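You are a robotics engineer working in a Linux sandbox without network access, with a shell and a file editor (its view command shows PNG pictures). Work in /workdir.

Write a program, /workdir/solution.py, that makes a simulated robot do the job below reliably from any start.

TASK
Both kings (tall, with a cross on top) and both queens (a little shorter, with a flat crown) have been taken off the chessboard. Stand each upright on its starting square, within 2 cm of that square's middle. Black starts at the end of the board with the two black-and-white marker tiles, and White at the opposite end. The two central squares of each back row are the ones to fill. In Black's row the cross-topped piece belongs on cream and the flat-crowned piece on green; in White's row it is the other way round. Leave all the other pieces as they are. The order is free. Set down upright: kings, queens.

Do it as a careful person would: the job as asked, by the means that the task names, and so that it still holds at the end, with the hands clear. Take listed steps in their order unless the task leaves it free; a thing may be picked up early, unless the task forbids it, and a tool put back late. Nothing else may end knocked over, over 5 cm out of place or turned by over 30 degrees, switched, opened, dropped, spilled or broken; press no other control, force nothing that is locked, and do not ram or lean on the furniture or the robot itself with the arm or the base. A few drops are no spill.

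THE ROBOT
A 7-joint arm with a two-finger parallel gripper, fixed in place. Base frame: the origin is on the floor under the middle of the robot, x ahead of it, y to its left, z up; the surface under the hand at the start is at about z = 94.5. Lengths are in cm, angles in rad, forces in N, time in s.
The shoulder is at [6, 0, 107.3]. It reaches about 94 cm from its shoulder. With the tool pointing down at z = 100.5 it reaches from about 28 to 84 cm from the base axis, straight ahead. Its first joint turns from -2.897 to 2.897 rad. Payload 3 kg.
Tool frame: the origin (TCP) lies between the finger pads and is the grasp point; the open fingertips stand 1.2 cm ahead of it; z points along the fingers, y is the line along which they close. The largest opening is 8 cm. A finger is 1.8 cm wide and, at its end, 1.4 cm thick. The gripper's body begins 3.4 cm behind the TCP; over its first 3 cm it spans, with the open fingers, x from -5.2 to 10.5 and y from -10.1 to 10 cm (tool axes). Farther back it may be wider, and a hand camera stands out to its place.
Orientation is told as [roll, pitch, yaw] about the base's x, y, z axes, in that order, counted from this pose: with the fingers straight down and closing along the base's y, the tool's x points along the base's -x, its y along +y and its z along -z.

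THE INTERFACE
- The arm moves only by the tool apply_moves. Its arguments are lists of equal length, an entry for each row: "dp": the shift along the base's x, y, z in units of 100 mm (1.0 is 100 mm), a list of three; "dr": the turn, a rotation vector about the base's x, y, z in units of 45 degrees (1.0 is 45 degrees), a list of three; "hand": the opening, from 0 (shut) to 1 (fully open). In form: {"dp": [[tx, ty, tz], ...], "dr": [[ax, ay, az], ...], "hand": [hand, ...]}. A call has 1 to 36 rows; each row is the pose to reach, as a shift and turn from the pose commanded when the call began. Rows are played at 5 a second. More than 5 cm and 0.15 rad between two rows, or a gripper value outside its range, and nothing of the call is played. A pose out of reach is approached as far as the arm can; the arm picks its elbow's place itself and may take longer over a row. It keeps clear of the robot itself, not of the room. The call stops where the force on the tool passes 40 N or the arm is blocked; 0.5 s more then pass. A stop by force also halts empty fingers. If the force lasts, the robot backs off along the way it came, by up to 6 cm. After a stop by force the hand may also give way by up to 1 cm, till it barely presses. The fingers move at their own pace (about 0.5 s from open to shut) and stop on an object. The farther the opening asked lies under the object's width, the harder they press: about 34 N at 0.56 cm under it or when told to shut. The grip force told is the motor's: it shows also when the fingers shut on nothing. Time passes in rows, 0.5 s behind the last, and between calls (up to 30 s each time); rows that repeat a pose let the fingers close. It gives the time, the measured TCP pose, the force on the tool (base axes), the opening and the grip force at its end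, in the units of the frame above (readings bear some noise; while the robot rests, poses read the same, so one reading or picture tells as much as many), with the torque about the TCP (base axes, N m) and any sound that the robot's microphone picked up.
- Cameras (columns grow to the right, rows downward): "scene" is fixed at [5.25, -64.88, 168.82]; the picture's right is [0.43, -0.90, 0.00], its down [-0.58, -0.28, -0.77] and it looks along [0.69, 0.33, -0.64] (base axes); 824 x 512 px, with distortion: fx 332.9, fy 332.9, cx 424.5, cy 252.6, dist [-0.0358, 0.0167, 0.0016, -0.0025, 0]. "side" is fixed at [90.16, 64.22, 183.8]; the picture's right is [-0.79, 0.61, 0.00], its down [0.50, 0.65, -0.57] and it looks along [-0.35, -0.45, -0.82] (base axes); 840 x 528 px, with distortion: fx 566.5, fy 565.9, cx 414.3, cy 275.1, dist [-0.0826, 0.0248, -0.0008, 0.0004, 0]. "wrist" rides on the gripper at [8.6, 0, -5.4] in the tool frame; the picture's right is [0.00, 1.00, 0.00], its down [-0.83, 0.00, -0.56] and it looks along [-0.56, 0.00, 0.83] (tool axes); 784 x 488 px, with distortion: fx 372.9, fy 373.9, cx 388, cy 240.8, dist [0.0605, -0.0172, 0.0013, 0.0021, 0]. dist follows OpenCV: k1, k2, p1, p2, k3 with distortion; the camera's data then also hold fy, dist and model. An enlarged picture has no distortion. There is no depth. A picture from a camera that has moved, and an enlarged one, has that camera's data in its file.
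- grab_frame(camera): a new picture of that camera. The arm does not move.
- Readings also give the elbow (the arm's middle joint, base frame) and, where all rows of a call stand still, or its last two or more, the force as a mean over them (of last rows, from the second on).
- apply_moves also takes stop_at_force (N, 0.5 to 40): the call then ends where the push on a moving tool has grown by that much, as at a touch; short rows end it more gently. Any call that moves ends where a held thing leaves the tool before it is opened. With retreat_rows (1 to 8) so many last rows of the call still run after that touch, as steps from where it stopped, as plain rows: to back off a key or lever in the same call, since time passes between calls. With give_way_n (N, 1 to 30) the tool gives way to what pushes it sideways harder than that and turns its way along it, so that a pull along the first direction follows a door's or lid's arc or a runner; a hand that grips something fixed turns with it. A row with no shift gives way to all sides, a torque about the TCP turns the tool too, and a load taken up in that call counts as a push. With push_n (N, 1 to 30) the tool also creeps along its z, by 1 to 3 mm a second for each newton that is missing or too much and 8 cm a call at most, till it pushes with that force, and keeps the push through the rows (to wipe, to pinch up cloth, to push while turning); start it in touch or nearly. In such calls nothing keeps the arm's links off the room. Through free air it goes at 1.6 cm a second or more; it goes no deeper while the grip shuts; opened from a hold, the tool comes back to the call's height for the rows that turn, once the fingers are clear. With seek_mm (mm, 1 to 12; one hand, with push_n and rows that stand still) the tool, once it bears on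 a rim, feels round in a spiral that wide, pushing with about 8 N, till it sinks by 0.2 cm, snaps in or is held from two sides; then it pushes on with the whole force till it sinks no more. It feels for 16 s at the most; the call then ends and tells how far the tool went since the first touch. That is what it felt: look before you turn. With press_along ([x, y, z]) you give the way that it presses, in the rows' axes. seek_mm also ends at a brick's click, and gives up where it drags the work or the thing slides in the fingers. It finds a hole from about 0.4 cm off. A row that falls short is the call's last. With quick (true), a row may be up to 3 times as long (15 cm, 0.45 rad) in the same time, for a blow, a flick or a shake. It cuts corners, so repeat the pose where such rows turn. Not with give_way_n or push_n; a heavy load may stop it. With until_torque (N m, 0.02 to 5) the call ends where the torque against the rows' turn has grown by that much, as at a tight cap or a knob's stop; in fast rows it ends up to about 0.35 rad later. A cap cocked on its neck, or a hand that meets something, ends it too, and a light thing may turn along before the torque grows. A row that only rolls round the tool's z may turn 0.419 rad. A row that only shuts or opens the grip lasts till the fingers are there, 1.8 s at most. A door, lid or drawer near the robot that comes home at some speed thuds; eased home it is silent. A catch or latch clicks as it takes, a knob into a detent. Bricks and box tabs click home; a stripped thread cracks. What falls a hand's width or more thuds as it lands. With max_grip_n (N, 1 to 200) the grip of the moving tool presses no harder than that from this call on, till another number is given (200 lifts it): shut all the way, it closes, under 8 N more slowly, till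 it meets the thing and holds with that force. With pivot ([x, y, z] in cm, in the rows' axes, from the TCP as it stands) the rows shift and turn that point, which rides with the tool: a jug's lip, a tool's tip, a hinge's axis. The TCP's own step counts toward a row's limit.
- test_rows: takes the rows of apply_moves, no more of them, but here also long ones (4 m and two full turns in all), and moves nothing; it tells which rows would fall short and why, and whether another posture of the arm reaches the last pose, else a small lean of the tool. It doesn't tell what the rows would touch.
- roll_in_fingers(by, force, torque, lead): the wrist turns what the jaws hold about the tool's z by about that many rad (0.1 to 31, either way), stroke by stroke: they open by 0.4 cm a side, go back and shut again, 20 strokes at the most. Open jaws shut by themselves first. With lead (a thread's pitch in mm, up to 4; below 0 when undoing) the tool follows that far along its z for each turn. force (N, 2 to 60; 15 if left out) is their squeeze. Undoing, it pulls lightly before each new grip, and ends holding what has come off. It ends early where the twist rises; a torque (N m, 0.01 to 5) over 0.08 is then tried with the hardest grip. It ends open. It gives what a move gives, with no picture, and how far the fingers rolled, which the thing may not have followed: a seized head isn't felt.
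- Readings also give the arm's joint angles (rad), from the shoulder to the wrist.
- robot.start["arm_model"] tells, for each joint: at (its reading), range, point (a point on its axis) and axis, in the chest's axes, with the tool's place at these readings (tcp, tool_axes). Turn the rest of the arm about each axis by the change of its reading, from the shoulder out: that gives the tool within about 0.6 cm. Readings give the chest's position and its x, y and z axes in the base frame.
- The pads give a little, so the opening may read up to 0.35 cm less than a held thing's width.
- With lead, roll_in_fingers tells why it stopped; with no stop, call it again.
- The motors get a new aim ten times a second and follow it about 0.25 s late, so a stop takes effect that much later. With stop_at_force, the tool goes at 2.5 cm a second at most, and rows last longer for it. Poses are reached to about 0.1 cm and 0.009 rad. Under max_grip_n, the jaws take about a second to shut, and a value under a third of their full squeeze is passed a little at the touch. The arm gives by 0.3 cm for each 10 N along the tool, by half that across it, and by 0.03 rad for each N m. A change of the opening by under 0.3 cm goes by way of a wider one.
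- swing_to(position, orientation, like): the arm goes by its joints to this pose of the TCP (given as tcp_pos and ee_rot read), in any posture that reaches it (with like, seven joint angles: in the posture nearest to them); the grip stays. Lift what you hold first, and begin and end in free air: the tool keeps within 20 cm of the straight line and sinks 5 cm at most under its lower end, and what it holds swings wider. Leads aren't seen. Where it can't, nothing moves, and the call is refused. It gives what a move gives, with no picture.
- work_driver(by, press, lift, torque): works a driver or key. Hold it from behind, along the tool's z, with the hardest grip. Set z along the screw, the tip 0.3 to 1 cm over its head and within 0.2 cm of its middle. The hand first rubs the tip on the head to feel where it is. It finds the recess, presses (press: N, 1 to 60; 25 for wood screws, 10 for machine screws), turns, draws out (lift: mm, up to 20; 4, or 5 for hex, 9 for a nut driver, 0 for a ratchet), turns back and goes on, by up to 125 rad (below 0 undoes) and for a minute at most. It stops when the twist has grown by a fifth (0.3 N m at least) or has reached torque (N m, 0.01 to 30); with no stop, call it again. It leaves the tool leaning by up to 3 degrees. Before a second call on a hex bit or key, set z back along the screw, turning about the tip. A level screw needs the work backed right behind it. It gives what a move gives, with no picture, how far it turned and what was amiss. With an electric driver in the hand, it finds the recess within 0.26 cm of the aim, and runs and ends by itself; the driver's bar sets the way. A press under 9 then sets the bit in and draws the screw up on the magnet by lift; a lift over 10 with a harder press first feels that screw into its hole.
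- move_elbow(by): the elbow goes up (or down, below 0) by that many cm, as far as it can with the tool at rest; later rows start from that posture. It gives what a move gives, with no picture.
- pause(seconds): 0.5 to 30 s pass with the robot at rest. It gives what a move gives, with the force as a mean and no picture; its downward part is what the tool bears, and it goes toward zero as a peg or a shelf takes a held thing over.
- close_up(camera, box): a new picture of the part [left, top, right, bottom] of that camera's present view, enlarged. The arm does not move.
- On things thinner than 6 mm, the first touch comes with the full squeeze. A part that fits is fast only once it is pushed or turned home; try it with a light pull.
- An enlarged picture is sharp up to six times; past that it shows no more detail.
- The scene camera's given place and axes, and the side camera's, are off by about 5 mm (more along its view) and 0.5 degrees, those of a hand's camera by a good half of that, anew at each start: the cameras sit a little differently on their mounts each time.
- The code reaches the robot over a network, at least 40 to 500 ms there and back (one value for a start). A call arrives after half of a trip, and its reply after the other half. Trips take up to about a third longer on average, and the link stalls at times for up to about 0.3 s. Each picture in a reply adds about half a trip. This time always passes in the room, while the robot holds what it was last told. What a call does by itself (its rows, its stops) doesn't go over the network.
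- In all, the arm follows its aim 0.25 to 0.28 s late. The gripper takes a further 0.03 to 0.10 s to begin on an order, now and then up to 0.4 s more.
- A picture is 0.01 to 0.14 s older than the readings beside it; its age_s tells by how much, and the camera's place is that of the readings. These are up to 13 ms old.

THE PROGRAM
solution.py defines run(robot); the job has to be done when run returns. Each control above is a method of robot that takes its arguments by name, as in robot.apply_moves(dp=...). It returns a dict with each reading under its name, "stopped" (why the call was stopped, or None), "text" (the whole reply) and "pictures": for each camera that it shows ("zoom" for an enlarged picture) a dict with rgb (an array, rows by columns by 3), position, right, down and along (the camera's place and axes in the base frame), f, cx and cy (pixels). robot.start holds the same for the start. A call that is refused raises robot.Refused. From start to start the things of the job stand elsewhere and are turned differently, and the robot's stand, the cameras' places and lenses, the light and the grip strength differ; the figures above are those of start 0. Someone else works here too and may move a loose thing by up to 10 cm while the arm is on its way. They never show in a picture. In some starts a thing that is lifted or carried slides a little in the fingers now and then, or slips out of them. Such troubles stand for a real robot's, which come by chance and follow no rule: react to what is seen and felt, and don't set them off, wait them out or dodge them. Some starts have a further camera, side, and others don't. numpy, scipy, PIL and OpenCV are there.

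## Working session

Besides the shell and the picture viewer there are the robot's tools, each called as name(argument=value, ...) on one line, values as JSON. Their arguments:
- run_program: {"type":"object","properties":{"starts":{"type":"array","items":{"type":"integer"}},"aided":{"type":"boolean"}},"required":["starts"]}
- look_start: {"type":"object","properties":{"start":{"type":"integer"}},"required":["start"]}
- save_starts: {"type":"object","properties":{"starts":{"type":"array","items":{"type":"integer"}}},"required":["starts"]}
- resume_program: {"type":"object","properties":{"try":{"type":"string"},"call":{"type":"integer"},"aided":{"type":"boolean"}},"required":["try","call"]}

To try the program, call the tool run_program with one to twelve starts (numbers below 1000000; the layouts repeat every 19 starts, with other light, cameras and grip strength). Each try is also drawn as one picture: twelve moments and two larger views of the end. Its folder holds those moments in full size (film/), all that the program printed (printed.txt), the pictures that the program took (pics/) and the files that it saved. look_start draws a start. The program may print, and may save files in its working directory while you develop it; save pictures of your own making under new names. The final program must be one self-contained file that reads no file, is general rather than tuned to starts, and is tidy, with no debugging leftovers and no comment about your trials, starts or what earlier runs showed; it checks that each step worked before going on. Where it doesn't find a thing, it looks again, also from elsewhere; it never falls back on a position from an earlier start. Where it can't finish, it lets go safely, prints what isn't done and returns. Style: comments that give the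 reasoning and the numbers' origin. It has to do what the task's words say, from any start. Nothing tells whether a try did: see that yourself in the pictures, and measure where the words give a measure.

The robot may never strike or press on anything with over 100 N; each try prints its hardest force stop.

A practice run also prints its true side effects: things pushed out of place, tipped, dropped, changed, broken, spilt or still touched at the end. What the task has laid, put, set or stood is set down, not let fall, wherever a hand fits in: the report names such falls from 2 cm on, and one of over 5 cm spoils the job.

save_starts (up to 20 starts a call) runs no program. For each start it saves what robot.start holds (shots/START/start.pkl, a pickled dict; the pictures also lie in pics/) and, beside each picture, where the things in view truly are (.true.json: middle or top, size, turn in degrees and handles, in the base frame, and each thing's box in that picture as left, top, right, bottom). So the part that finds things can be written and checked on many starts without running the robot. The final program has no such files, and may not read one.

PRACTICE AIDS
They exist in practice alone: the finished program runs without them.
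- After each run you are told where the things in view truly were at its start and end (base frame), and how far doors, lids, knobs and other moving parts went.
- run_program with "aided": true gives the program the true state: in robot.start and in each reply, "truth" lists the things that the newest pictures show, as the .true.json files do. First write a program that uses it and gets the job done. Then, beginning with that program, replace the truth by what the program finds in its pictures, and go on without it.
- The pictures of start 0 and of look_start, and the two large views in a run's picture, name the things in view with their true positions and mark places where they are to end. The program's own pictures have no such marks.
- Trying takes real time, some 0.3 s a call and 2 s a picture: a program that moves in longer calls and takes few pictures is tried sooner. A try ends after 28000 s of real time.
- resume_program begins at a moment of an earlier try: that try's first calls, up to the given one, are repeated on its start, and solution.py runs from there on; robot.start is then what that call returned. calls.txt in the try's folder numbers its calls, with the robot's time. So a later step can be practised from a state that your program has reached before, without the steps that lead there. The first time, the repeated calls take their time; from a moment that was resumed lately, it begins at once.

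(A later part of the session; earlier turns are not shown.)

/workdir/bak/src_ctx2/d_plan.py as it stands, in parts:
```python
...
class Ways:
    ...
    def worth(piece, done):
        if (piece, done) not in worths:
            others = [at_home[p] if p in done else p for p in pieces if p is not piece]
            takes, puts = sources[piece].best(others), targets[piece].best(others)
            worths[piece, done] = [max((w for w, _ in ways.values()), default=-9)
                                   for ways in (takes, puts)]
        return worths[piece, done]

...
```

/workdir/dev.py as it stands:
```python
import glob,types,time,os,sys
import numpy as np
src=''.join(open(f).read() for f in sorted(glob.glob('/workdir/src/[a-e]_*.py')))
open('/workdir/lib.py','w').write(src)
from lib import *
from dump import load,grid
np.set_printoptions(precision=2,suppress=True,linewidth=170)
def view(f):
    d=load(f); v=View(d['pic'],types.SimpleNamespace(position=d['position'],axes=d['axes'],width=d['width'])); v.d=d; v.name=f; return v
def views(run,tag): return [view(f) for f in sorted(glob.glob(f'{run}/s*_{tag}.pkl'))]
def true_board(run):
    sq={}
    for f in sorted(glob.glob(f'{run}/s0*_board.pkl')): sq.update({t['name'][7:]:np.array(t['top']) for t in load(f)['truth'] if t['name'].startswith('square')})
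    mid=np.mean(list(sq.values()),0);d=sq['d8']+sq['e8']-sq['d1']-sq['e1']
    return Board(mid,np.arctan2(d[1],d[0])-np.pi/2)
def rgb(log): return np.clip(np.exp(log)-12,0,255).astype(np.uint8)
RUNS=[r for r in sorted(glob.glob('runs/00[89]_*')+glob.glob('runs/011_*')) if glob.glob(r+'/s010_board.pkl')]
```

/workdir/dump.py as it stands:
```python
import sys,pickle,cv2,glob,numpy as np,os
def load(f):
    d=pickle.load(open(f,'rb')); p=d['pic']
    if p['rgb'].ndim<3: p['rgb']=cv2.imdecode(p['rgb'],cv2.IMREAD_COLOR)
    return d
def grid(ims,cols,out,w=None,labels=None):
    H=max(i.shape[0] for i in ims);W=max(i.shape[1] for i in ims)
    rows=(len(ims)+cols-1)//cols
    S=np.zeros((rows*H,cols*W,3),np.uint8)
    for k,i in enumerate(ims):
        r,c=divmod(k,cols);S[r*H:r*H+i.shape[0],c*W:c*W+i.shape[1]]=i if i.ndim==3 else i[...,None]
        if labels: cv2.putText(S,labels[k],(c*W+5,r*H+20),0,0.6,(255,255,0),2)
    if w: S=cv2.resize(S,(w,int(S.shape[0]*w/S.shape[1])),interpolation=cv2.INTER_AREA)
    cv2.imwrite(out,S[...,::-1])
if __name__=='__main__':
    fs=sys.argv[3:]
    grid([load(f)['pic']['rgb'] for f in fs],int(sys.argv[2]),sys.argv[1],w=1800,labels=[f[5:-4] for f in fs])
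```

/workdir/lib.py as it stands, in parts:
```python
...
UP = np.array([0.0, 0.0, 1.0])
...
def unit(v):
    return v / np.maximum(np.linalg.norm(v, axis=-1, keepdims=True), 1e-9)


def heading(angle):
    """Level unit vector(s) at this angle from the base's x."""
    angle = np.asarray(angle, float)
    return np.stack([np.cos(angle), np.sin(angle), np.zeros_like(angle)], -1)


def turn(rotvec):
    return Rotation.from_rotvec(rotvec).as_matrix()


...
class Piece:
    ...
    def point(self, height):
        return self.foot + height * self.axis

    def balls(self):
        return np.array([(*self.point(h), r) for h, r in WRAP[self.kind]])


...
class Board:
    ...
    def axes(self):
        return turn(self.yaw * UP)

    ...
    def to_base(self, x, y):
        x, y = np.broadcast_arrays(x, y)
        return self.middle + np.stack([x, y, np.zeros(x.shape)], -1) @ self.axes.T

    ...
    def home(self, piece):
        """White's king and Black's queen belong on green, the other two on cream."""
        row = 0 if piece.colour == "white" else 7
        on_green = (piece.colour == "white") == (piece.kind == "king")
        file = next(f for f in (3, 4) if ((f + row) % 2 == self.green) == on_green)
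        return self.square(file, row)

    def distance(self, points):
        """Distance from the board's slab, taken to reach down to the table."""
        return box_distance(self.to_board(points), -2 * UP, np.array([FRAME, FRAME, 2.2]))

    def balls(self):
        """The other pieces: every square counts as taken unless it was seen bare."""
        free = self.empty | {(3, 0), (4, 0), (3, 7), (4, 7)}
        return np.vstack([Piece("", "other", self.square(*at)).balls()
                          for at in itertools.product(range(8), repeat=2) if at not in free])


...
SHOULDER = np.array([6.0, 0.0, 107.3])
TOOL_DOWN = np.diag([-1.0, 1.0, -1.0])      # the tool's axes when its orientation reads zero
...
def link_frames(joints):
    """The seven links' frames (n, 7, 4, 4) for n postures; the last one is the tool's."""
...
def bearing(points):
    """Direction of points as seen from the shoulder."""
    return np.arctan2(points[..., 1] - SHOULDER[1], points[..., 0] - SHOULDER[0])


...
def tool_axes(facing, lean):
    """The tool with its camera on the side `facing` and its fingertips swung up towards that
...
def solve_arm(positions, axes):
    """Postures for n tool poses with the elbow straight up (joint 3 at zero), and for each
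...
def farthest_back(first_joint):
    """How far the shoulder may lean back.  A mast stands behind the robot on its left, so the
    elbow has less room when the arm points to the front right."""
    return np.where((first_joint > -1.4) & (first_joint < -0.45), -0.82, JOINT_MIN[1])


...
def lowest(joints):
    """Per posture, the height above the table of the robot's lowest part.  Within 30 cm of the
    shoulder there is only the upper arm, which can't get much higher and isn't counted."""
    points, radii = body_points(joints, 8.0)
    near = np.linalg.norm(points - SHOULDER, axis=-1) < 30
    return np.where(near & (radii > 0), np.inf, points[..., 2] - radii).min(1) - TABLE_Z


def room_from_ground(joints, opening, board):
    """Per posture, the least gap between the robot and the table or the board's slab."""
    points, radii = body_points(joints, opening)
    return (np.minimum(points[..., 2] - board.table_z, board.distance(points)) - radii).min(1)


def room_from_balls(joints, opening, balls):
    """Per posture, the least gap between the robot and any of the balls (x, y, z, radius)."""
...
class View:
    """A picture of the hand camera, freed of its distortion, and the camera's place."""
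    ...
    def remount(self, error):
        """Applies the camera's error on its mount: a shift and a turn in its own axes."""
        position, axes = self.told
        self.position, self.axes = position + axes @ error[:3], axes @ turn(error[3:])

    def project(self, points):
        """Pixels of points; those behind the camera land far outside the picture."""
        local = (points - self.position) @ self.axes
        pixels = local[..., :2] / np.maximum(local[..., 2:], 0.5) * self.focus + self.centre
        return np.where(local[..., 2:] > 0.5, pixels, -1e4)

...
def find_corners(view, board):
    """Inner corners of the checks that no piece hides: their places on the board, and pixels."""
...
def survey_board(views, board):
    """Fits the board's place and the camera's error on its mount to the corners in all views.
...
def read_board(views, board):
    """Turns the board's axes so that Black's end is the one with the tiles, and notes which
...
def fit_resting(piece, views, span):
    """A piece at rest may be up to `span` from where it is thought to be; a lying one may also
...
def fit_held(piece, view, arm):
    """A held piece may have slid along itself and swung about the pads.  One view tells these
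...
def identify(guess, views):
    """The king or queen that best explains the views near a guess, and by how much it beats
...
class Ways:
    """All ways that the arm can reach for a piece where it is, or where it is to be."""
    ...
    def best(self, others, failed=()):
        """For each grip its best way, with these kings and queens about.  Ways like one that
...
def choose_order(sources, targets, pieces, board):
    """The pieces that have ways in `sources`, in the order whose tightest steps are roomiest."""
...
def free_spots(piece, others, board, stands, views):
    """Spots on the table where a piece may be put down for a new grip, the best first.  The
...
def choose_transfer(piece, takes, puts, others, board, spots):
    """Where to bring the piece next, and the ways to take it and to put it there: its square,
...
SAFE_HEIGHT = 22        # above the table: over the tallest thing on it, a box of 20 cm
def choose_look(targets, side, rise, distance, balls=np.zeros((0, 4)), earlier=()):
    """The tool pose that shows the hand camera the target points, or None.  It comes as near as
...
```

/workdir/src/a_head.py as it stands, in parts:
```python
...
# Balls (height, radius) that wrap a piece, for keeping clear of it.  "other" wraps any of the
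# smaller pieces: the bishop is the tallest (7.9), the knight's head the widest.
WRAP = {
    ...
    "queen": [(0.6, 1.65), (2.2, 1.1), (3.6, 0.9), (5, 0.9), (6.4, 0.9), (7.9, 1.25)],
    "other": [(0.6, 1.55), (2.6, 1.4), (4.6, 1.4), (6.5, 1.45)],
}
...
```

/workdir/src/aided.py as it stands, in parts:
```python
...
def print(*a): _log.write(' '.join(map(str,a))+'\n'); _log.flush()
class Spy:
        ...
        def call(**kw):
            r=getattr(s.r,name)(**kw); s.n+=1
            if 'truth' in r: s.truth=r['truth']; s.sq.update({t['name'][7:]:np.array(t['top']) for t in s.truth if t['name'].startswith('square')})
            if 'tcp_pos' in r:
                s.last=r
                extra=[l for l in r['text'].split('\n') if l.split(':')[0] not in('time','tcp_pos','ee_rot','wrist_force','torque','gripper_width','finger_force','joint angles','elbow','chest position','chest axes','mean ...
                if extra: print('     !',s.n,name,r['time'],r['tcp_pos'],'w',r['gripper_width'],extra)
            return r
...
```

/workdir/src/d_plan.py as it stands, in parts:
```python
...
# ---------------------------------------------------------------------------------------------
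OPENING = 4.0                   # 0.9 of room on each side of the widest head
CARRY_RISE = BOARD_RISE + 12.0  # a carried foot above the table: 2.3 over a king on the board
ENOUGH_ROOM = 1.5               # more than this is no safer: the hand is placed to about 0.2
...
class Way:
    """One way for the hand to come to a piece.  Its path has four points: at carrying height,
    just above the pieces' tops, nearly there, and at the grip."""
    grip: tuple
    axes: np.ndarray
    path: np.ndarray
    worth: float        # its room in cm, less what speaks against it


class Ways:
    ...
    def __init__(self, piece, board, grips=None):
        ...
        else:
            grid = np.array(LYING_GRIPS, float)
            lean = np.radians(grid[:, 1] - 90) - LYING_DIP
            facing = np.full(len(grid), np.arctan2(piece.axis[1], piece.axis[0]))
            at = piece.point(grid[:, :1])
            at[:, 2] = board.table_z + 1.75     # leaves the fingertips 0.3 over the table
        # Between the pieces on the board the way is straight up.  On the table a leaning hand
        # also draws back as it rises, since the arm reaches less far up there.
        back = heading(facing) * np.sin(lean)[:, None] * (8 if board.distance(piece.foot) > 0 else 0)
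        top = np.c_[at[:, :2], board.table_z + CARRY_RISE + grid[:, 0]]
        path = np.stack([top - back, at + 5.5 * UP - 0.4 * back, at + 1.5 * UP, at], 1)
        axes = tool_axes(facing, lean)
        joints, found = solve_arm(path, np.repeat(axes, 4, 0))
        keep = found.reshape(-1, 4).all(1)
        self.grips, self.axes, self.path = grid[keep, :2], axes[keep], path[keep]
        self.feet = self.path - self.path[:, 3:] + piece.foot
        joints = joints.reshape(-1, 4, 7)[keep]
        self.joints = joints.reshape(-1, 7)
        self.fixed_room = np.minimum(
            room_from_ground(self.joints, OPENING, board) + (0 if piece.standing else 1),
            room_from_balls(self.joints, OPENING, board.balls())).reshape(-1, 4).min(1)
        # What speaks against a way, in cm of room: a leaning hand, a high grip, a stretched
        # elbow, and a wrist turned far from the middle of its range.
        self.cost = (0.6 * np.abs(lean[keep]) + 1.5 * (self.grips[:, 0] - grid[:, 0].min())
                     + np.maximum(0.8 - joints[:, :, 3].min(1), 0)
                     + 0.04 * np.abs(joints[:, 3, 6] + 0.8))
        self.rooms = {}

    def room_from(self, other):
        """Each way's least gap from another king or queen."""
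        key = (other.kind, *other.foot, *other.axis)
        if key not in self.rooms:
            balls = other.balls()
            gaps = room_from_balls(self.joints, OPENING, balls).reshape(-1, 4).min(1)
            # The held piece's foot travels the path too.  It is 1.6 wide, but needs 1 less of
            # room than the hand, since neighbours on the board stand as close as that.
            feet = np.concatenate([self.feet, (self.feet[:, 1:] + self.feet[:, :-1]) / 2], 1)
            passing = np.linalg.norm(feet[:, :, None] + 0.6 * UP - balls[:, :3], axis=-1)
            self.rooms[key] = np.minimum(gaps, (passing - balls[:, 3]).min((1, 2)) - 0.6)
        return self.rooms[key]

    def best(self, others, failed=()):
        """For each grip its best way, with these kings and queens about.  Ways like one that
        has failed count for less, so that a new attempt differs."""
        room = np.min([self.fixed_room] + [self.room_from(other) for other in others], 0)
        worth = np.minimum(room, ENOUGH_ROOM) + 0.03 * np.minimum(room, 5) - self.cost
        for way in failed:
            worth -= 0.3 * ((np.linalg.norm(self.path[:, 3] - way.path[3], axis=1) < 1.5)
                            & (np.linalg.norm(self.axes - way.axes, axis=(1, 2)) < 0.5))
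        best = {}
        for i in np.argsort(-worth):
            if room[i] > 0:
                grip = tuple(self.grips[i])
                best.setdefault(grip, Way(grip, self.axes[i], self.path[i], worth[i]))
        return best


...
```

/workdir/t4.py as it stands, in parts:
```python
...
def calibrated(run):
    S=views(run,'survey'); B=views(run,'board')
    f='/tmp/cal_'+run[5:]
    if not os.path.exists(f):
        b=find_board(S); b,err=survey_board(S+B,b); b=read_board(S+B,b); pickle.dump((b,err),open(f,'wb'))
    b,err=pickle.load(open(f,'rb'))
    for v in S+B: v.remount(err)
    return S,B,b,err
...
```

View /tmp/g.png

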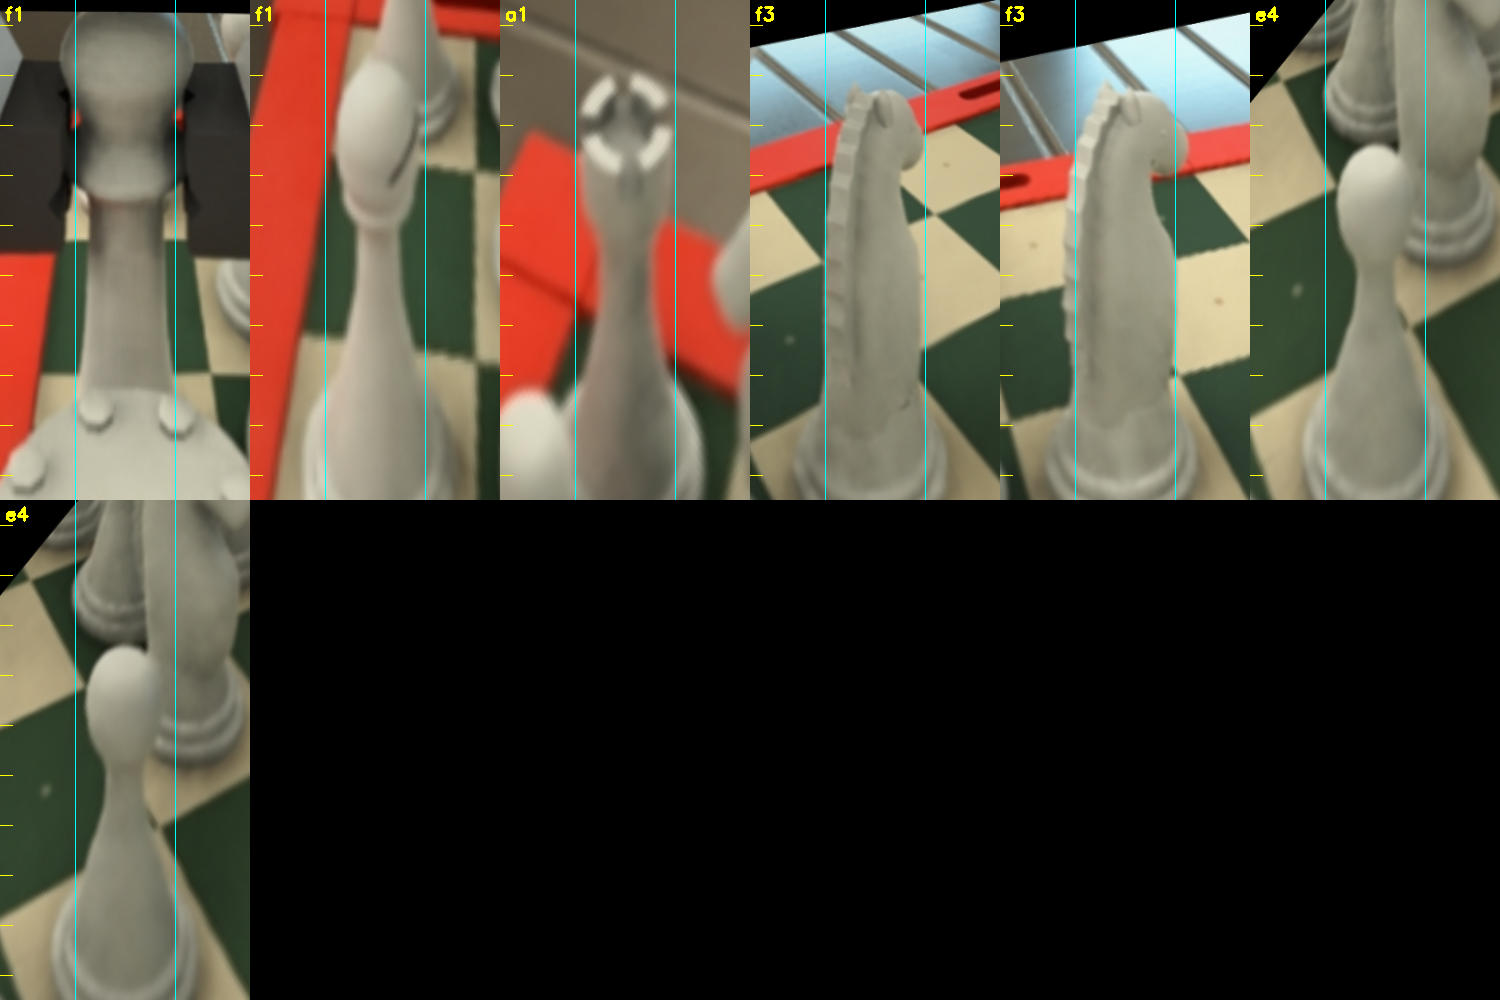

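```bash
cd /workdir; cat > edit.py <<'EOF'
def sub(path, old, new):
    path='/workdir/src/'+path if not path.startswith('/') else path
    s=open(path).read(); assert s.count(old)==1,(path,old,s.count(old)); open(path,'w').write(s.replace(old,new))
EOF
python3 - <<'EOF'
from edit import sub
sub('a_head.py','''# smaller pieces: the bishop is the tallest (7.9), the knight's head the widest.''','''# smaller pieces: the bishop is the tallest (7.9), and no head but a knight's is over 2 wide.''')
sub('a_head.py','''[(0.6, 1.55), (2.6, 1.4), (4.6, 1.4), (6.5, 1.45)]''','''[(0.6, 1.55), (2.6, 1.3), (4.2, 1.2), (5.6, 1.2), (6.8, 1.15)]''')
sub('d_plan.py','''OPENING = 4.0                   # 0.9 of room on each side of the widest head
''','''# The fingers' opening: on the table 0.9 to each side of the widest head, and between the pieces
# on the board just 0.55 to each side of the piece's own.
OPENING, NARROW_OPENING = 4.0, {"king": 2.9, "queen": 3.3}
''')
sub('d_plan.py','''    grip: tuple
    axes''','''    grip: tuple
    opening: float
    axes''')
sub('d_plan.py','''        back = heading(facing) * np.sin(lean)[:, None] * (8 if board.distance(piece.foot) > 0 else 0)
''','''        on_board = board.distance(piece.foot) < 0
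        back = heading(facing) * np.sin(lean)[:, None] * (0 if on_board else 8)
        self.opening = NARROW_OPENING[piece.kind] if on_board else OPENING
''')
sub('d_plan.py','room_from_ground(self.joints, OPENING, board)','room_from_ground(self.joints, self.opening, board)')
sub('d_plan.py','room_from_balls(self.joints, OPENING, board.balls())','room_from_balls(self.joints, self.opening, board.balls())')
sub('d_plan.py','room_from_balls(self.joints, OPENING, balls)','room_from_balls(self.joints, self.opening, balls)')
sub('d_plan.py','Way(grip, self.axes[i], self.path[i], worth[i])','Way(grip, self.opening, self.axes[i], self.path[i], worth[i])')
EOF
python3 dev.py; (python3 t13.py 0 1 2 3 4 5 6 7 8 9 > /tmp/a.txt 2>&1 &  OMP_NUM_THREADS=1 python3 t13.py 10 11 12 13 14 15 16 17 18 > /tmp/b.txt 2>&1; wait); cat /tmp/a.txt /tmp/b.txt
cat > t16.py <<'EOF'
from dev import *
from t4 import calibrated
for run in RUNS[:17]:
    S,B,b,err=calibrated(run); out=[]
    for v in views(run,'hover'):
        v.remount(err); pl,px=find_corners(v,b)
        b2=replace(b,middle=b.middle+[2,0.3,0]); pl2,_=find_corners(v,b2)
        out.append(f"{len(pl)}:{np.median(np.linalg.norm(v.project(b.to_base(*pl.T))-px,axis=1)) if len(pl) else -1:.1f}/{len(pl2)}")
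    print(run[5:],*out)
EOF
python3 t16.py
```

```text
0 5s wQ 48>60 h7.2 l0 1.6/1.5 | wK 38>63 h6.7 l0 1.6/1.5 | bK 59>78 h6.7 l-10 1.5/0.1 | bQ 80>75 h7.2 l20 1.4/1.1
1 7s wQ 28>53 h7.2 l10 1.5/1.4 | wK 62>56 h6.7 l0 1.6/1.5 | bK 90>64s h6.7 l40 1.1/1.2 | bK 64>72 h6.7 l0 1.6/0.6 | bQ 73>70 h7.2 l0 1.6/1.5
2 6s wQ 58>43 h7.2 l0 1.6/1.5 | wK 57>46 h6.7 l0 1.6/1.5 | bQ 87>58 h7.2 l25 1.3/0.8 | bK 94>68s h6.7 l60 0.7/0.9 | bK 68>61 h6.7 l0 1.6/0.5
3 6s wQ 33>45 h7.2 l0 1.6/1.5 | bK 70>65 h6.7 l0 1.6/0.6 | wK 60>49 h6.7 l0 1.6/1.5 | bQ 64>62 h7.2 l0 1.6/1.5
4 5s wQ 33>64 h7.2 l0 1.6/1.5 | bK 84>77 h6.7 l-20 1.2/0.1 | wK 38>68 h6.7 l0 1.6/1.5 | bQ 88>68s h7.2 l30 1.2/1.3 | bQ 68>74 h7.2 l10 1.5/1.4
5 4s wQ 37>62 h7.2 l0 1.6/1.5 | wK 41>66 h6.7 l0 1.6/1.5 | bK 82>77 h6.7 l20 1.3/-0.1 | bQ 83>74 h7.2 l20 1.3/1.1
6 7s wQ 49>53 h7.2 l0 1.6/1.5 | bK 80>68s h6.7 l-20 1.4/1.4 | bK 68>67 h6.7 l0 1.6/0.5 | wK 77>57 h6.7 l10 1.5/1.4 | bQ 86>68s h7.2 l25 1.3/1.3 | bQ 68>64 h7.2 l0 1.6/1.5
7 8s wQ 25>60s h7.2 l-20 1.4/1.4 | wQ 60>52 h7.2 l0 1.6/1.5 | wK 35>55 h6.7 l0 1.6/1.5 | bK 91>60s h6.7 l40 1.1/1.2 | bK 60>72 h6.7 l0 1.6/0.6 | bQ 69>69 h7.2 l0 1.6/1.5
8 6s wQ 52>53 h7.2 l0 1.6/1.5 | wK 70>57 h6.7 l0 1.6/1.5 | bK 82>70 h6.7 l20 1.3/0.0 | bQ 89>68s h7.2 l35 1.2/1.2 | bQ 68>66 h7.2 l0 1.6/1.5
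9 7s wQ 53>46 h7.2 l0 1.5/1.5 | bQ 47>61 h7.2 l0 1.6/1.5 | wK 50>50 h6.7 l0 1.6/1.5 | bK 86>68s h6.7 l25 1.3/1.3 | bK 68>63 h6.7 l0 1.6/0.5
10 6s wQ 43>47 h7.2 l0 1.6/1.5 | wK 56>50 h6.7 l0 1.6/1.5 | bK 69>64 h6.7 l0 1.6/0.5 | bQ 73>61 h7.2 l0 1.6/1.5
11 6s wQ 48>67 h7.2 l0 1.6/1.5 | bK 72>83 h6.7 l25 0.3/-0.2 | bQ 76>79 h7.2 l20 1.4/1.1 | wK 78>68s h6.7 l-10 1.5/1.5 | wK 68>71 h6.7 l0 1.6/1.5
12 7s wQ 32>53 h7.2 l0 1.6/1.5 | wK 52>57 h6.7 l0 1.6/1.5 | bK 86>68s h6.7 l25 1.3/1.3 | bK 68>73 h6.7 l0 1.6/0.7 | bQ 69>70 h7.2 l0 1.6/1.5
13 6s wK 69>74 h6.7 l10 1.5/1.4 | wQ 46>71 h7.2 l0 1.6/1.5 | bK 92>68s h6.7 l50 1.0/1.1 | bK 68>87 h7.2 l40 0.5/-1.1 | bQ 48>84 h7.2 l30 1.3/0.5
14 6s wQ 36>48 h7.2 l0 1.6/1.5 | wK 63>52 h6.7 l0 1.6/1.5 | bK 76>65 h6.7 l-10 1.5/0.2 | bQ 85>68s h7.2 l25 1.3/1.3 | bQ 68>62 h7.2 l0 1.6/1.5
15 5s bK 71>69 h6.7 l0 1.6/0.6 | bQ 67>73 h7.2 l0 1.5/1.4 | wQ 88>79 h7.2 l30 1.1/0.7 | wK 70>75 h6.7 l10 1.5/1.3
16 6s wQ 43>42 h7.2 l0 1.6/1.5 | wK 56>46 h6.7 l0 1.6/1.5 | bK 62>60 h6.7 l0 1.6/0.6 | bQ 74>58 h7.2 l10 1.5/1.4
17 6s wQ 44>51 h7.2 l0 1.6/1.5 | wK 52>55 h6.7 l0 1.6/1.5 | bQ 80>65 h7.2 l20 1.3/1.1 | bK 84>68s h6.7 l-20 1.4/1.4 | bK 68>68 h6.7 l0 1.6/0.3
18 5s wQ 36>62 h7.2 l0 1.6/1.5 | wK 64>66 h6.7 l0 1.6/1.5 | bK 85>82 h6.7 l-20 1.3/0.0 | bQ 90>68s h7.2 l35 1.2/1.2 | bQ 68>79 h7.2 l20 1.4/1.1
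008_start2 24:1.9/0 23:2.1/0 28:2.0/0
008_start7 19:0.9/0 21:1.3/0 0:-1.0/0 20:1.1/0
009_start1 19:0.6/0 22:0.9/0 21:1.3/0 0:-1.0/0 20:1.1/0
009_start10 25:0.4/0 23:0.7/0 24:1.5/0
009_start11 23:0.9/0 28:1.1/0 32:1.5/0 16:1.1/0
009_start12 25:1.1/0 23:1.3/0 22:1.4/0 0:-1.0/0 20:1.0/0
009_start13 31:0.8/0 24:0.4/0 10:1.7/0 23:1.2/0
009_start15 24:1.2/0 24:1.5/0 1:1.6/0 33:1.4/0 27:1.5/0
009_start3 26:1.0/0 22:0.9/0 21:1.7/0 20:1.1/0
009_start4 25:0.9/0 32:1.0/0
009_start5
009_start6 24:0.9/0 33:1.1/0 27:0.7/0 32:0.6/0
009_start9 25:1.1/0 21:1.1/0 0:-1.0/0 20:0.5/0
011_start10 25:0.5/0 23:0.9/0 21:1.6/0 20:1.7/0
011_start4 23:0.9/0 20:1.1/0 7:1.0/0 27:1.5/0 1:0.9/0 20:1.4/0
011_start7
011_start9 25:1.5/0 21:1.0/0 22:0.4/0 0:-1.0/0 19:0.6/0
```

```bash
cd /workdir; cat > t17.py <<'EOF'
from dev import *
from t4 import calibrated
run='runs/011_start10'
S,B,b,err=calibrated(run)
ims=[]
for v in S+B: ims.append(rgb(v.log))
grid(ims,4,'/tmp/g.png',w=1900,labels=[str(i) for i in range(len(ims))])
print(b.middle,b.yaw)
for v in S+B: print(v.position)
EOF
python3 t17.py
```

```text
[51.99 28.99 97.93] 0.016969896474324876
[ 22.29 -22.14 139.28]
[ 32.14  -8.27 139.18]
[ 32.08   8.62 139.24]
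[ 22.07  22.28 139.22]
[ 38.26  44.59 134.55]
[ 58.23  17.31 134.53]
[ 58.37 -16.68 134.49]
[ 38.46 -44.34 134.6 ]
[ 37.52  20.06 129.75]
[ 47.37  36.51 130.82]
[ 49.57  27.31 131.81]
```

View /tmp/g.png

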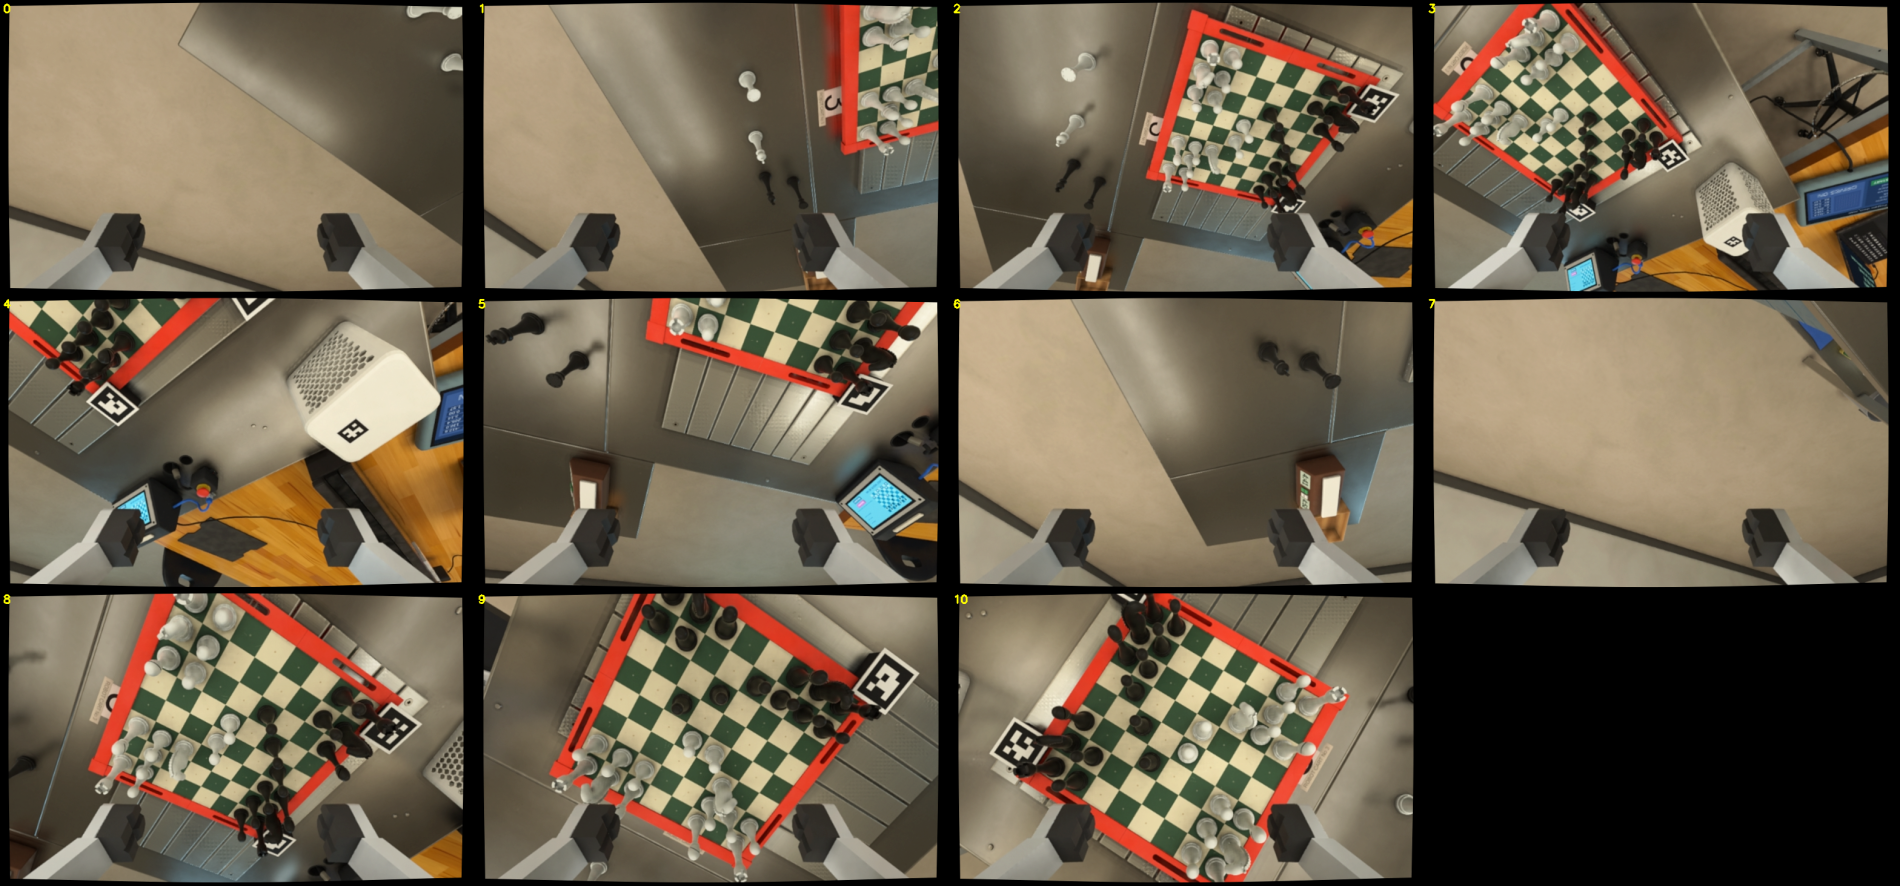

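View /workdir/start0/pics/000_scene.png

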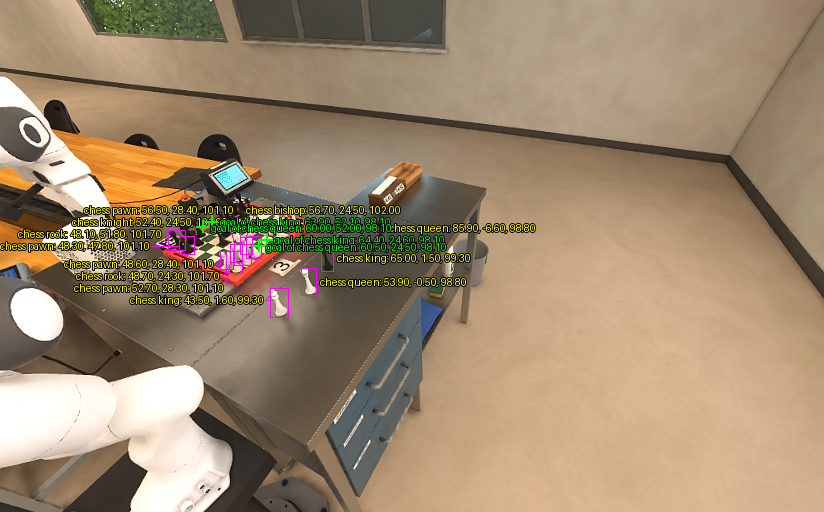

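```bash
cd /workdir; python3 - <<'EOF'
from dev import *
from t4 import calibrated
S,B,b,err=calibrated('runs/011_start10')
def tri(obs):
    A=np.zeros((3,3));c=np.zeros(3)
    for v,p in obs:
        d=unit(v.axes@np.r_[(np.array(p)-v.centre)/v.focus,1]); M=np.eye(3)-np.outer(d,d); A+=M;c+=M@v.position
    return np.linalg.solve(A,c)
k=784/475
print('box top',tri([(S[4],(352*k,(430-295.6)*k)),(S[3],((1733-1425)*k,242*k))]))
print('screen',tri([(S[5],((880-475)*k,(503-295.6)*k)),(S[3],((1583-1425)*k,273*k))]))
EOF
cat > src/e_arm.py <<'EOF'


# ---------------------------------------------------------------------------------------------
# Moving
# ---------------------------------------------------------------------------------------------
class Setback(Exception):
    """A step didn't go as planned; the job looks again and plans anew."""


class Arm:
    """The robot's controls in terms of tool poses, with the newest readings."""

    def __init__(self, robot):
        self.robot = robot
        self.opening = min(robot.start["gripper_width"], 8.0)
        self._read(robot.start)
        self.aim = self.position, self.axes

    def _read(self, reply):
        self.position = np.array(reply["tcp_pos"], float)
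        self.axes = Rotation.from_euler("xyz", reply["ee_rot"]).as_matrix() @ TOOL_DOWN
        self.joints = np.array(reply["joint angles"], float)
        self.width = reply["gripper_width"]

    def _call(self, control, goal, **arguments):
        """Runs a control that is to end at the goal pose.  Returns why it didn't, or None."""
        try:
            reply = control(**arguments)
        except self.robot.Refused as refusal:
            raise Setback(f"a move was refused ({refusal})") from refusal
        self._read(reply)
        off = np.linalg.norm(self.position - goal[0])
        # Rows count from the commanded pose: the one asked for, unless the call was cut short.
        short = reply["stopped"] or "out of reach" in reply["text"] or off > 0.8
        self.aim = (self.position, self.axes) if short else goal
        return reply["stopped"] or ("it fell short" if off > 1.5 else None)

    def _play(self, positions, axes, **options):
        """Plays the poses as rows, 36 to a call."""
        for first in range(0, len(positions), 36):
            rows = slice(first, first + 36)
            shifts = (positions[rows] - self.aim[0]) / 10
            turns = Rotation.from_matrix(axes[rows] @ self.aim[1].T).as_rotvec() / (np.pi / 4)
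            stopped = self._call(self.robot.apply_moves, (positions[rows][-1], axes[rows][-1]),
                                 dp=shifts.tolist(), dr=turns.tolist(),
                                 hand=[self.opening / 8] * len(shifts), **options)
            if stopped:
                return stopped
        return None

    def move(self, points, axes=None, step=2.0, **options):
        """Goes straight from point to point, `step` cm a row at most, and turns on the way.
        Returns why it ended early, or None."""
        corners = np.vstack([self.aim[0], points])
        axes = self.aim[1] if axes is None else axes
        twist = Rotation.from_matrix(axes @ self.aim[1].T).as_rotvec()
        legs = [np.linspace(a, b, int(np.linalg.norm(b - a) / step) + 2)[1:]
                for a, b in zip(corners, corners[1:])]
        line = np.vstack([corners[:1], *legs])
        count = max(len(line) - 1, int(np.linalg.norm(twist) / 0.1) + 1)
        share = np.arange(1, count + 1) / count
        positions = np.stack([np.interp(share, np.linspace(0, 1, len(line)), c) for c in line.T], 1)
        return self._play(positions, turn(share[:, None] * twist) @ self.aim[1], **options)

    def must_move(self, points, axes=None, step=2.0, **options):
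        stopped = self.move(points, axes, step, **options)
        if stopped:
            raise Setback(f"a move ended early ({stopped})")

    def settle(self, position):
        """Takes out the 0.1 to 0.4 cm that the arm is left off by after a longer move."""
        for _ in range(2):
            error = position - self.position
            if np.linalg.norm(error) > 0.12:
                self.must_move([self.aim[0] + error])
                self.aim = position, self.aim[1]

    def set_fingers(self, opening):
        """Three rows and the rest behind them outlast the fingers' lag and travel."""
        self.opening = opening
        for _ in range(2):      # a call may be cut short by news of an earlier slip
            if not self._play(np.tile(self.aim[0], (3, 1)), np.tile(self.aim[1], (3, 1, 1))):
                break

    @property
    def holding(self):
        """The pieces are between 0.9 (stem) and 3.2 (foot) wide; the pads give up to 0.35."""
        return self.opening == 0 and 0.5 < self.width < 3.3

    def travel(self, position, axes):
        """Goes by the joints to a pose in free air.  Long swings are refused, so the big joints
        go 0.9 rad at a time; where the hand would sag on the way, the shoulder lifts it."""
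        (goal,), (found,) = solve_arm(position, axes)
        if not found:
            raise Setback("a pose is out of reach")
        legs = int(np.abs(goal - self.joints)[:4].max() / 0.9) + 1
        for lift in (0, 0.1, 0.2, 0.3, 0.45):
            stops = np.linspace(self.joints, goal, max(legs, 3 if lift else 1) + 1)
            stops[1:-1, 1] = np.maximum(stops[1:-1, 1] - lift, farthest_back(stops[1:-1, 0]))
            heights = lowest(np.linspace(stops[:-1], stops[1:], 7, axis=1).reshape(-1, 7))
            if heights.min() > min(heights[0], heights[-1], SAFE_HEIGHT) - 0.5:
                break
        for joints, tool in zip(stops[1:], link_frames(stops[1:])[:, 6]):
            angles = Rotation.from_matrix(tool[:3, :3] @ TOOL_DOWN).as_euler("xyz")
            stopped = self._call(self.robot.swing_to, (tool[:3, 3], tool[:3, :3]), like=joints.tolist(),
                                 position=tool[:3, 3].tolist(), orientation=angles.tolist())
            if stopped:
                raise Setback(f"a swing ended early ({stopped})")
EOF
cat > src/f_job.py <<'EOF'


# ---------------------------------------------------------------------------------------------
# The job
# ---------------------------------------------------------------------------------------------
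ROYALS = list(itertools.product(("white", "black"), ("king", "queen")))
ROUNDS = 24             # a job without setbacks takes five to eight
NEAR_ENOUGH = 1.2       # from a square's middle: 2 are allowed, and pictures tell it to 0.5
# Rings of survey poses: reach, height, the camera's side (degrees from the outer side) and lean.
# The camera looks past the fingers, so two rings look outward and the last one inward.
SURVEY_RINGS = [(36, 134, 180, 0), (64, 130, 180, -5), (56, 130, 0, 0)]
# Each survey is turned by some degrees, so that it sees what the one before had in a line.
SURVEY_TURNS = (0, 18, -18, 9, -9)


class Job:
    def __init__(self, robot):
        self.robot, self.arm = robot, Arm(robot)
        self.mount = np.zeros(6)    # the hand camera's error on its mount
        self.board = None
        self.pieces = {}            # (colour, kind): the piece, as it was last seen
        self.lost = []              # pieces that were not where they had been
        self.stands = []            # where pieces have stood on the table
        self.overview = []          # the last survey's views, while nothing has been moved
        self.surveys = 0
        self.table_views = []       # the last survey's views, for telling bare table
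        self.targets = {}           # per piece, the ways to its square
        self.failed = []            # ways that ended in a setback
        self.way = None             # the way that the hand has gone down, if any
        self.held = None            # the held piece in the tool's axes
        self.origin = None          # the place that it came from, and the way there

    # ----- Looking ---------------------------------------------------------------------------
    def picture(self):
        view = View(self.robot.grab_frame(camera="wrist")["pictures"]["wrist"], self.arm)
        view.remount(self.mount)
        return view

    def look(self, targets, side, rise, distance, balls=np.zeros((0, 4)), earlier=()):
        """A list with one view of the target points, or with none if no pose shows them."""
        pose = choose_look(targets, side, rise, distance, balls, earlier)
        if pose is None:
            return []
        self.arm.travel(*pose)
        return [self.picture()]

    def look_at(self, piece, earlier=()):
        """A standing piece shows its outline from the side, a lying one from above."""
        balls = np.vstack([self.board.balls()] + [p.balls() for p in self.pieces.values()])
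        balls = balls[np.linalg.norm((balls[:, :3] - piece.foot)[:, :2], axis=1) > 2.2]
        targets = piece.point(np.array([[1.0], [3.5], [6.0], [8.0]]))
        if piece.standing:
            return self.look(targets, 60 * len(earlier), 48, 31, balls, earlier)
        return self.look(targets, 150 * len(earlier), 70, 30, balls[balls[:, 2] > piece.foot[2] + 1],
                         earlier)

    def survey(self):
        """Views of all the table within reach, from high above."""
        arm, views = self.arm, []
        angles = np.radians(np.array([-54, -18, 18, 54]) + SURVEY_TURNS[self.surveys % len(SURVEY_TURNS)])
        self.surveys += 1
        for radius, height, side, lean in SURVEY_RINGS:
            for angle in angles if bearing(arm.position) < 0 else angles[::-1]:
                position = np.r_[(SHOULDER + radius * heading(angle))[:2], height]
                arm.travel(position, tool_axes(angle + np.radians(side), np.radians(lean)))
                views.append(self.picture())
        self.overview = self.table_views = views
        return views

    def find_board(self):
        views = list(self.survey())
        board = find_board(views)
        if board is None:
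            raise Setback("the board isn't in sight")
        # Three close views from different sides, so that each bare square shows in one of them.
        for side, rise, distance in ((0, 62, 36), (-90, 75, 34), (180, 95, 34)):
            views += self.look([board.middle], side, rise, distance)
        fitted = survey_board(views, board)
        board = fitted and read_board(views, fitted[0])
        if board is None:
            raise Setback("the board's squares or marker tiles couldn't be made out")
        self.board, self.mount, self.targets = board, fitted[1], {}

    def examine(self, guess):
        """Looks at a guess from two sides and notes the piece, if it is one.  Real pieces score
        0.57 or more; seams and grooves stay under 0.45 upright and under 0.58 lying."""
        views = self.look_at(guess)
        piece = identify(guess, views) if views else guess
        if not views or piece.score < 0.35:
            return
        views += self.look_at(piece, views)
        missing = [name for name in ROYALS if name not in self.pieces]
        piece = identify(piece, views)
        if not piece.standing and (piece.colour, piece.kind) not in missing:
            # From above the two kinds look much alike, so what is missing decides.
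            kind = "king" if piece.kind == "queen" else "queen"
            piece = fit_resting(replace(piece, kind=kind), views, 1.2)
        rival = self.pieces.get((piece.colour, piece.kind))
        if piece.score > max(0.5 if piece.standing else 0.58, rival.score if rival else 0):
            self.pieces[piece.colour, piece.kind] = piece
            if piece.standing:
                self.stands.append(piece.foot)

    def search(self, views):
        """Examines what the views suggest, standing pieces first, till none is missing."""
        for scan in (scan_standing, scan_lying):
            for guess in scan(views, self.board) if len(self.pieces) < len(ROYALS) else ():
                apart = all(np.linalg.norm((guess.point(4) - p.point(4))[:2]) > 2.5
                            for p in self.pieces.values())
                if apart and len(self.pieces) < len(ROYALS):
                    self.examine(guess)

    def find_pieces(self):
        """A lost piece is sought round its last place first, then all over the table."""
        lost, self.lost = self.lost, []
        self.search([view for piece in lost for side in (0, 120, 240)
                     for view in self.look([piece.foot], side, 62, 40)] or self.overview)
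        self.overview = []
        while len(self.pieces) < len(ROYALS) and self.surveys < len(SURVEY_TURNS):
            self.search(self.survey())
        self.overview = []

    def confirm(self, piece, views, least=1):
        """Checks in at least so many new views that the piece is where it is thought to be, and
        notes where exactly.  A bare square among other pieces can score 0.47 in one view, but
        not 0.42 in several."""
        own = [view for view in views if np.linalg.norm(view.position - piece.foot) < 45][-1:]
        for attempt in range(4):
            seen = fit_resting(piece, own, 1.2) if own else piece
            if len(own) >= least and seen.score > (0.5 if len(own) == 1 else 0.42):
                self.pieces[piece.colour, piece.kind] = seen
                return True
            if attempt < 3:
                own = own if attempt or least > 1 else []
                new = self.look_at(piece, own)
                own, views[len(views):] = own + new, new
        self.lost.append(self.pieces.pop((piece.colour, piece.kind)))
        return False

    # ----- Handling --------------------------------------------------------------------------
    def take(self, piece, way):
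        arm = self.arm
        arm.travel(way.path[0], way.axes)
        self.way, arm.opening = way, way.opening
        arm.must_move(way.path[1:2], way.axes)
        # Someone may have moved the piece meanwhile; from here it also shows best.
        seen = fit_resting(piece, [self.picture()], 1.2)
        shift = (seen.point(way.grip[0]) - piece.point(way.grip[0])) * [1, 1, 0]
        if seen.score < 0.35 or np.linalg.norm(shift) > 1.0:
            raise Setback(f"the {piece.name} isn't where it was seen")
        self.way = way = replace(way, path=way.path + shift)
        stopped = arm.move(way.path[1:], step=1.0, stop_at_force=4)
        if np.linalg.norm(arm.position - way.path[3]) > 0.7:
            raise Setback(f"the hand didn't get to the {piece.name} ({stopped})")
        arm.settle(arm.position + 0.2 * UP if stopped else way.path[3])
        arm.set_fingers(0)
        if not arm.holding:
            raise Setback(f"the fingers missed the {piece.name}")
        # The fingers bring the piece to the middle between them.
        self.held = replace(seen, foot=(seen.foot - arm.position) @ arm.axes * [1, 0, 1],
                            axis=unit(seen.axis @ arm.axes * [1, 0, 1]))
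        self.origin = seen, way
        self.rise()
        if not arm.holding:
            raise Setback(f"the {piece.name} slipped out")

    def put(self, target, way):
        """Sets the held piece down with its foot at the target."""
        arm = self.arm
        arm.travel(way.path[0], way.axes)
        if not arm.holding:
            raise Setback(f"the {self.held.name} slipped out")
        held = replace(self.held, foot=arm.position + arm.axes @ self.held.foot,
                       axis=arm.axes @ self.held.axis)
        view = self.picture()
        if self.board.distance(target) < 0 and not board_in_place(view, self.board):
            self.board_moved = True
            raise Setback("the board isn't where it was seen")
        seen = fit_held(held, view, arm)
        # Aim the foot, where the piece has clearly swung.  How far it has slid is left to touch.
        swing = (seen.foot - held.foot) * [1, 1, 0]
        if seen.score < 0.45 or np.linalg.norm(swing) < 0.4:
            swing = 0
        end = target - way.axes @ self.held.foot - swing
        self.way = way = replace(way, path=way.path + (end - way.path[3]))
        arm.must_move(way.path[:1], way.axes)
        arm.settle(way.path[0])
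        # A piece can slide by 2.6 at the most before it is out of the pads.  From there on the
        # hand goes at 1 cm/s, so the stop's delay of 0.25 s presses with less than 10 N.
        arm.must_move([way.path[1], end + 2.8 * UP], step=1.5, stop_at_force=4)
        touched = arm.move([way.path[2], end - 1.2 * UP], step=0.2, stop_at_force=3)
        if not arm.holding or not touched:
            raise Setback(f"the {held.name} didn't come to stand")
        self.release()
        return target

    def release(self):
        self.arm.set_fingers(self.way.opening)
        self.held = None
        self.rise()

    def rise(self):
        """Leaves by the way that the hand came, up to carrying height."""
        path = self.way.path[::-1]
        above = path[path[:, 2] > self.arm.position[2] + 0.5]
        if len(above):
            self.arm.must_move(above, step=1.5)
        self.way = None

    def recover(self):
        """After a setback: puts back what is held and brings the hand up into free air."""
        arm = self.arm
        if arm.holding and self.held:
            if self.way:
                self.rise()
            piece, way = self.origin
            self.put(piece.foot, way)
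        elif self.way:
            self.release()
        self.held = None

    # ----- The whole -------------------------------------------------------------------------
    def at_home(self, piece):
        return piece.standing and np.linalg.norm(piece.foot - self.board.home(piece)) < NEAR_ENOUGH

    def plan(self):
        """The next piece, where it goes, and the ways to take it and put it there; or None."""
        board, pieces = self.board, list(self.pieces.values())
        sources = {p: Ways(p, board) for p in pieces if not self.at_home(p)}
        for piece in sources:
            if piece.name not in self.targets:
                self.targets[piece.name] = Ways(replace(piece, foot=board.home(piece), axis=UP), board)
        targets = {p: self.targets[p.name] for p in sources}
        for piece in choose_order(sources, targets, pieces, board):
            others = [p for p in pieces if p is not piece]
            takes, puts = (ways[piece].best(others, self.failed) for ways in (sources, targets))
            spots = free_spots(piece, others, board, self.stands, self.table_views)
            plan = choose_transfer(piece, takes, puts, others, board, spots)
            if plan:
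                return piece, *plan
        return None

    def step(self):
        """Looks, and moves one piece.  Returns False when there is nothing more to be done."""
        if self.board is None:
            self.find_board()
        views = []
        for piece in list(self.pieces.values()):
            if not self.at_home(piece):
                self.confirm(piece, views)
        if len(self.pieces) < len(ROYALS):
            self.find_pieces()
        plan = self.plan()
        if plan is None:
            views = []
            return not all([self.confirm(piece, views, 2) for piece in list(self.pieces.values())]) \
                or self.plan() is not None
        piece, target, take, put = plan
        try:
            self.take(piece, take)
            self.put(target, put)
        except Setback:
            self.failed += [put if self.held else take]
            raise
        self.confirm(replace(piece, foot=target, axis=UP), [])
        return True


def run(robot):
    job = Job(robot)
    job.arm.must_move([np.r_[job.arm.position[:2], max(job.arm.position[2], 130)]], step=4)
    for _ in range(ROUNDS):
        try:
            job.recover()
            if not job.step():
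                break
        except Setback as setback:
            print("Setback:", setback)
EOF
```

```text
box top [ 35.96  68.74 109.72]
screen [ 89.51  70.76 100.8 ]
```

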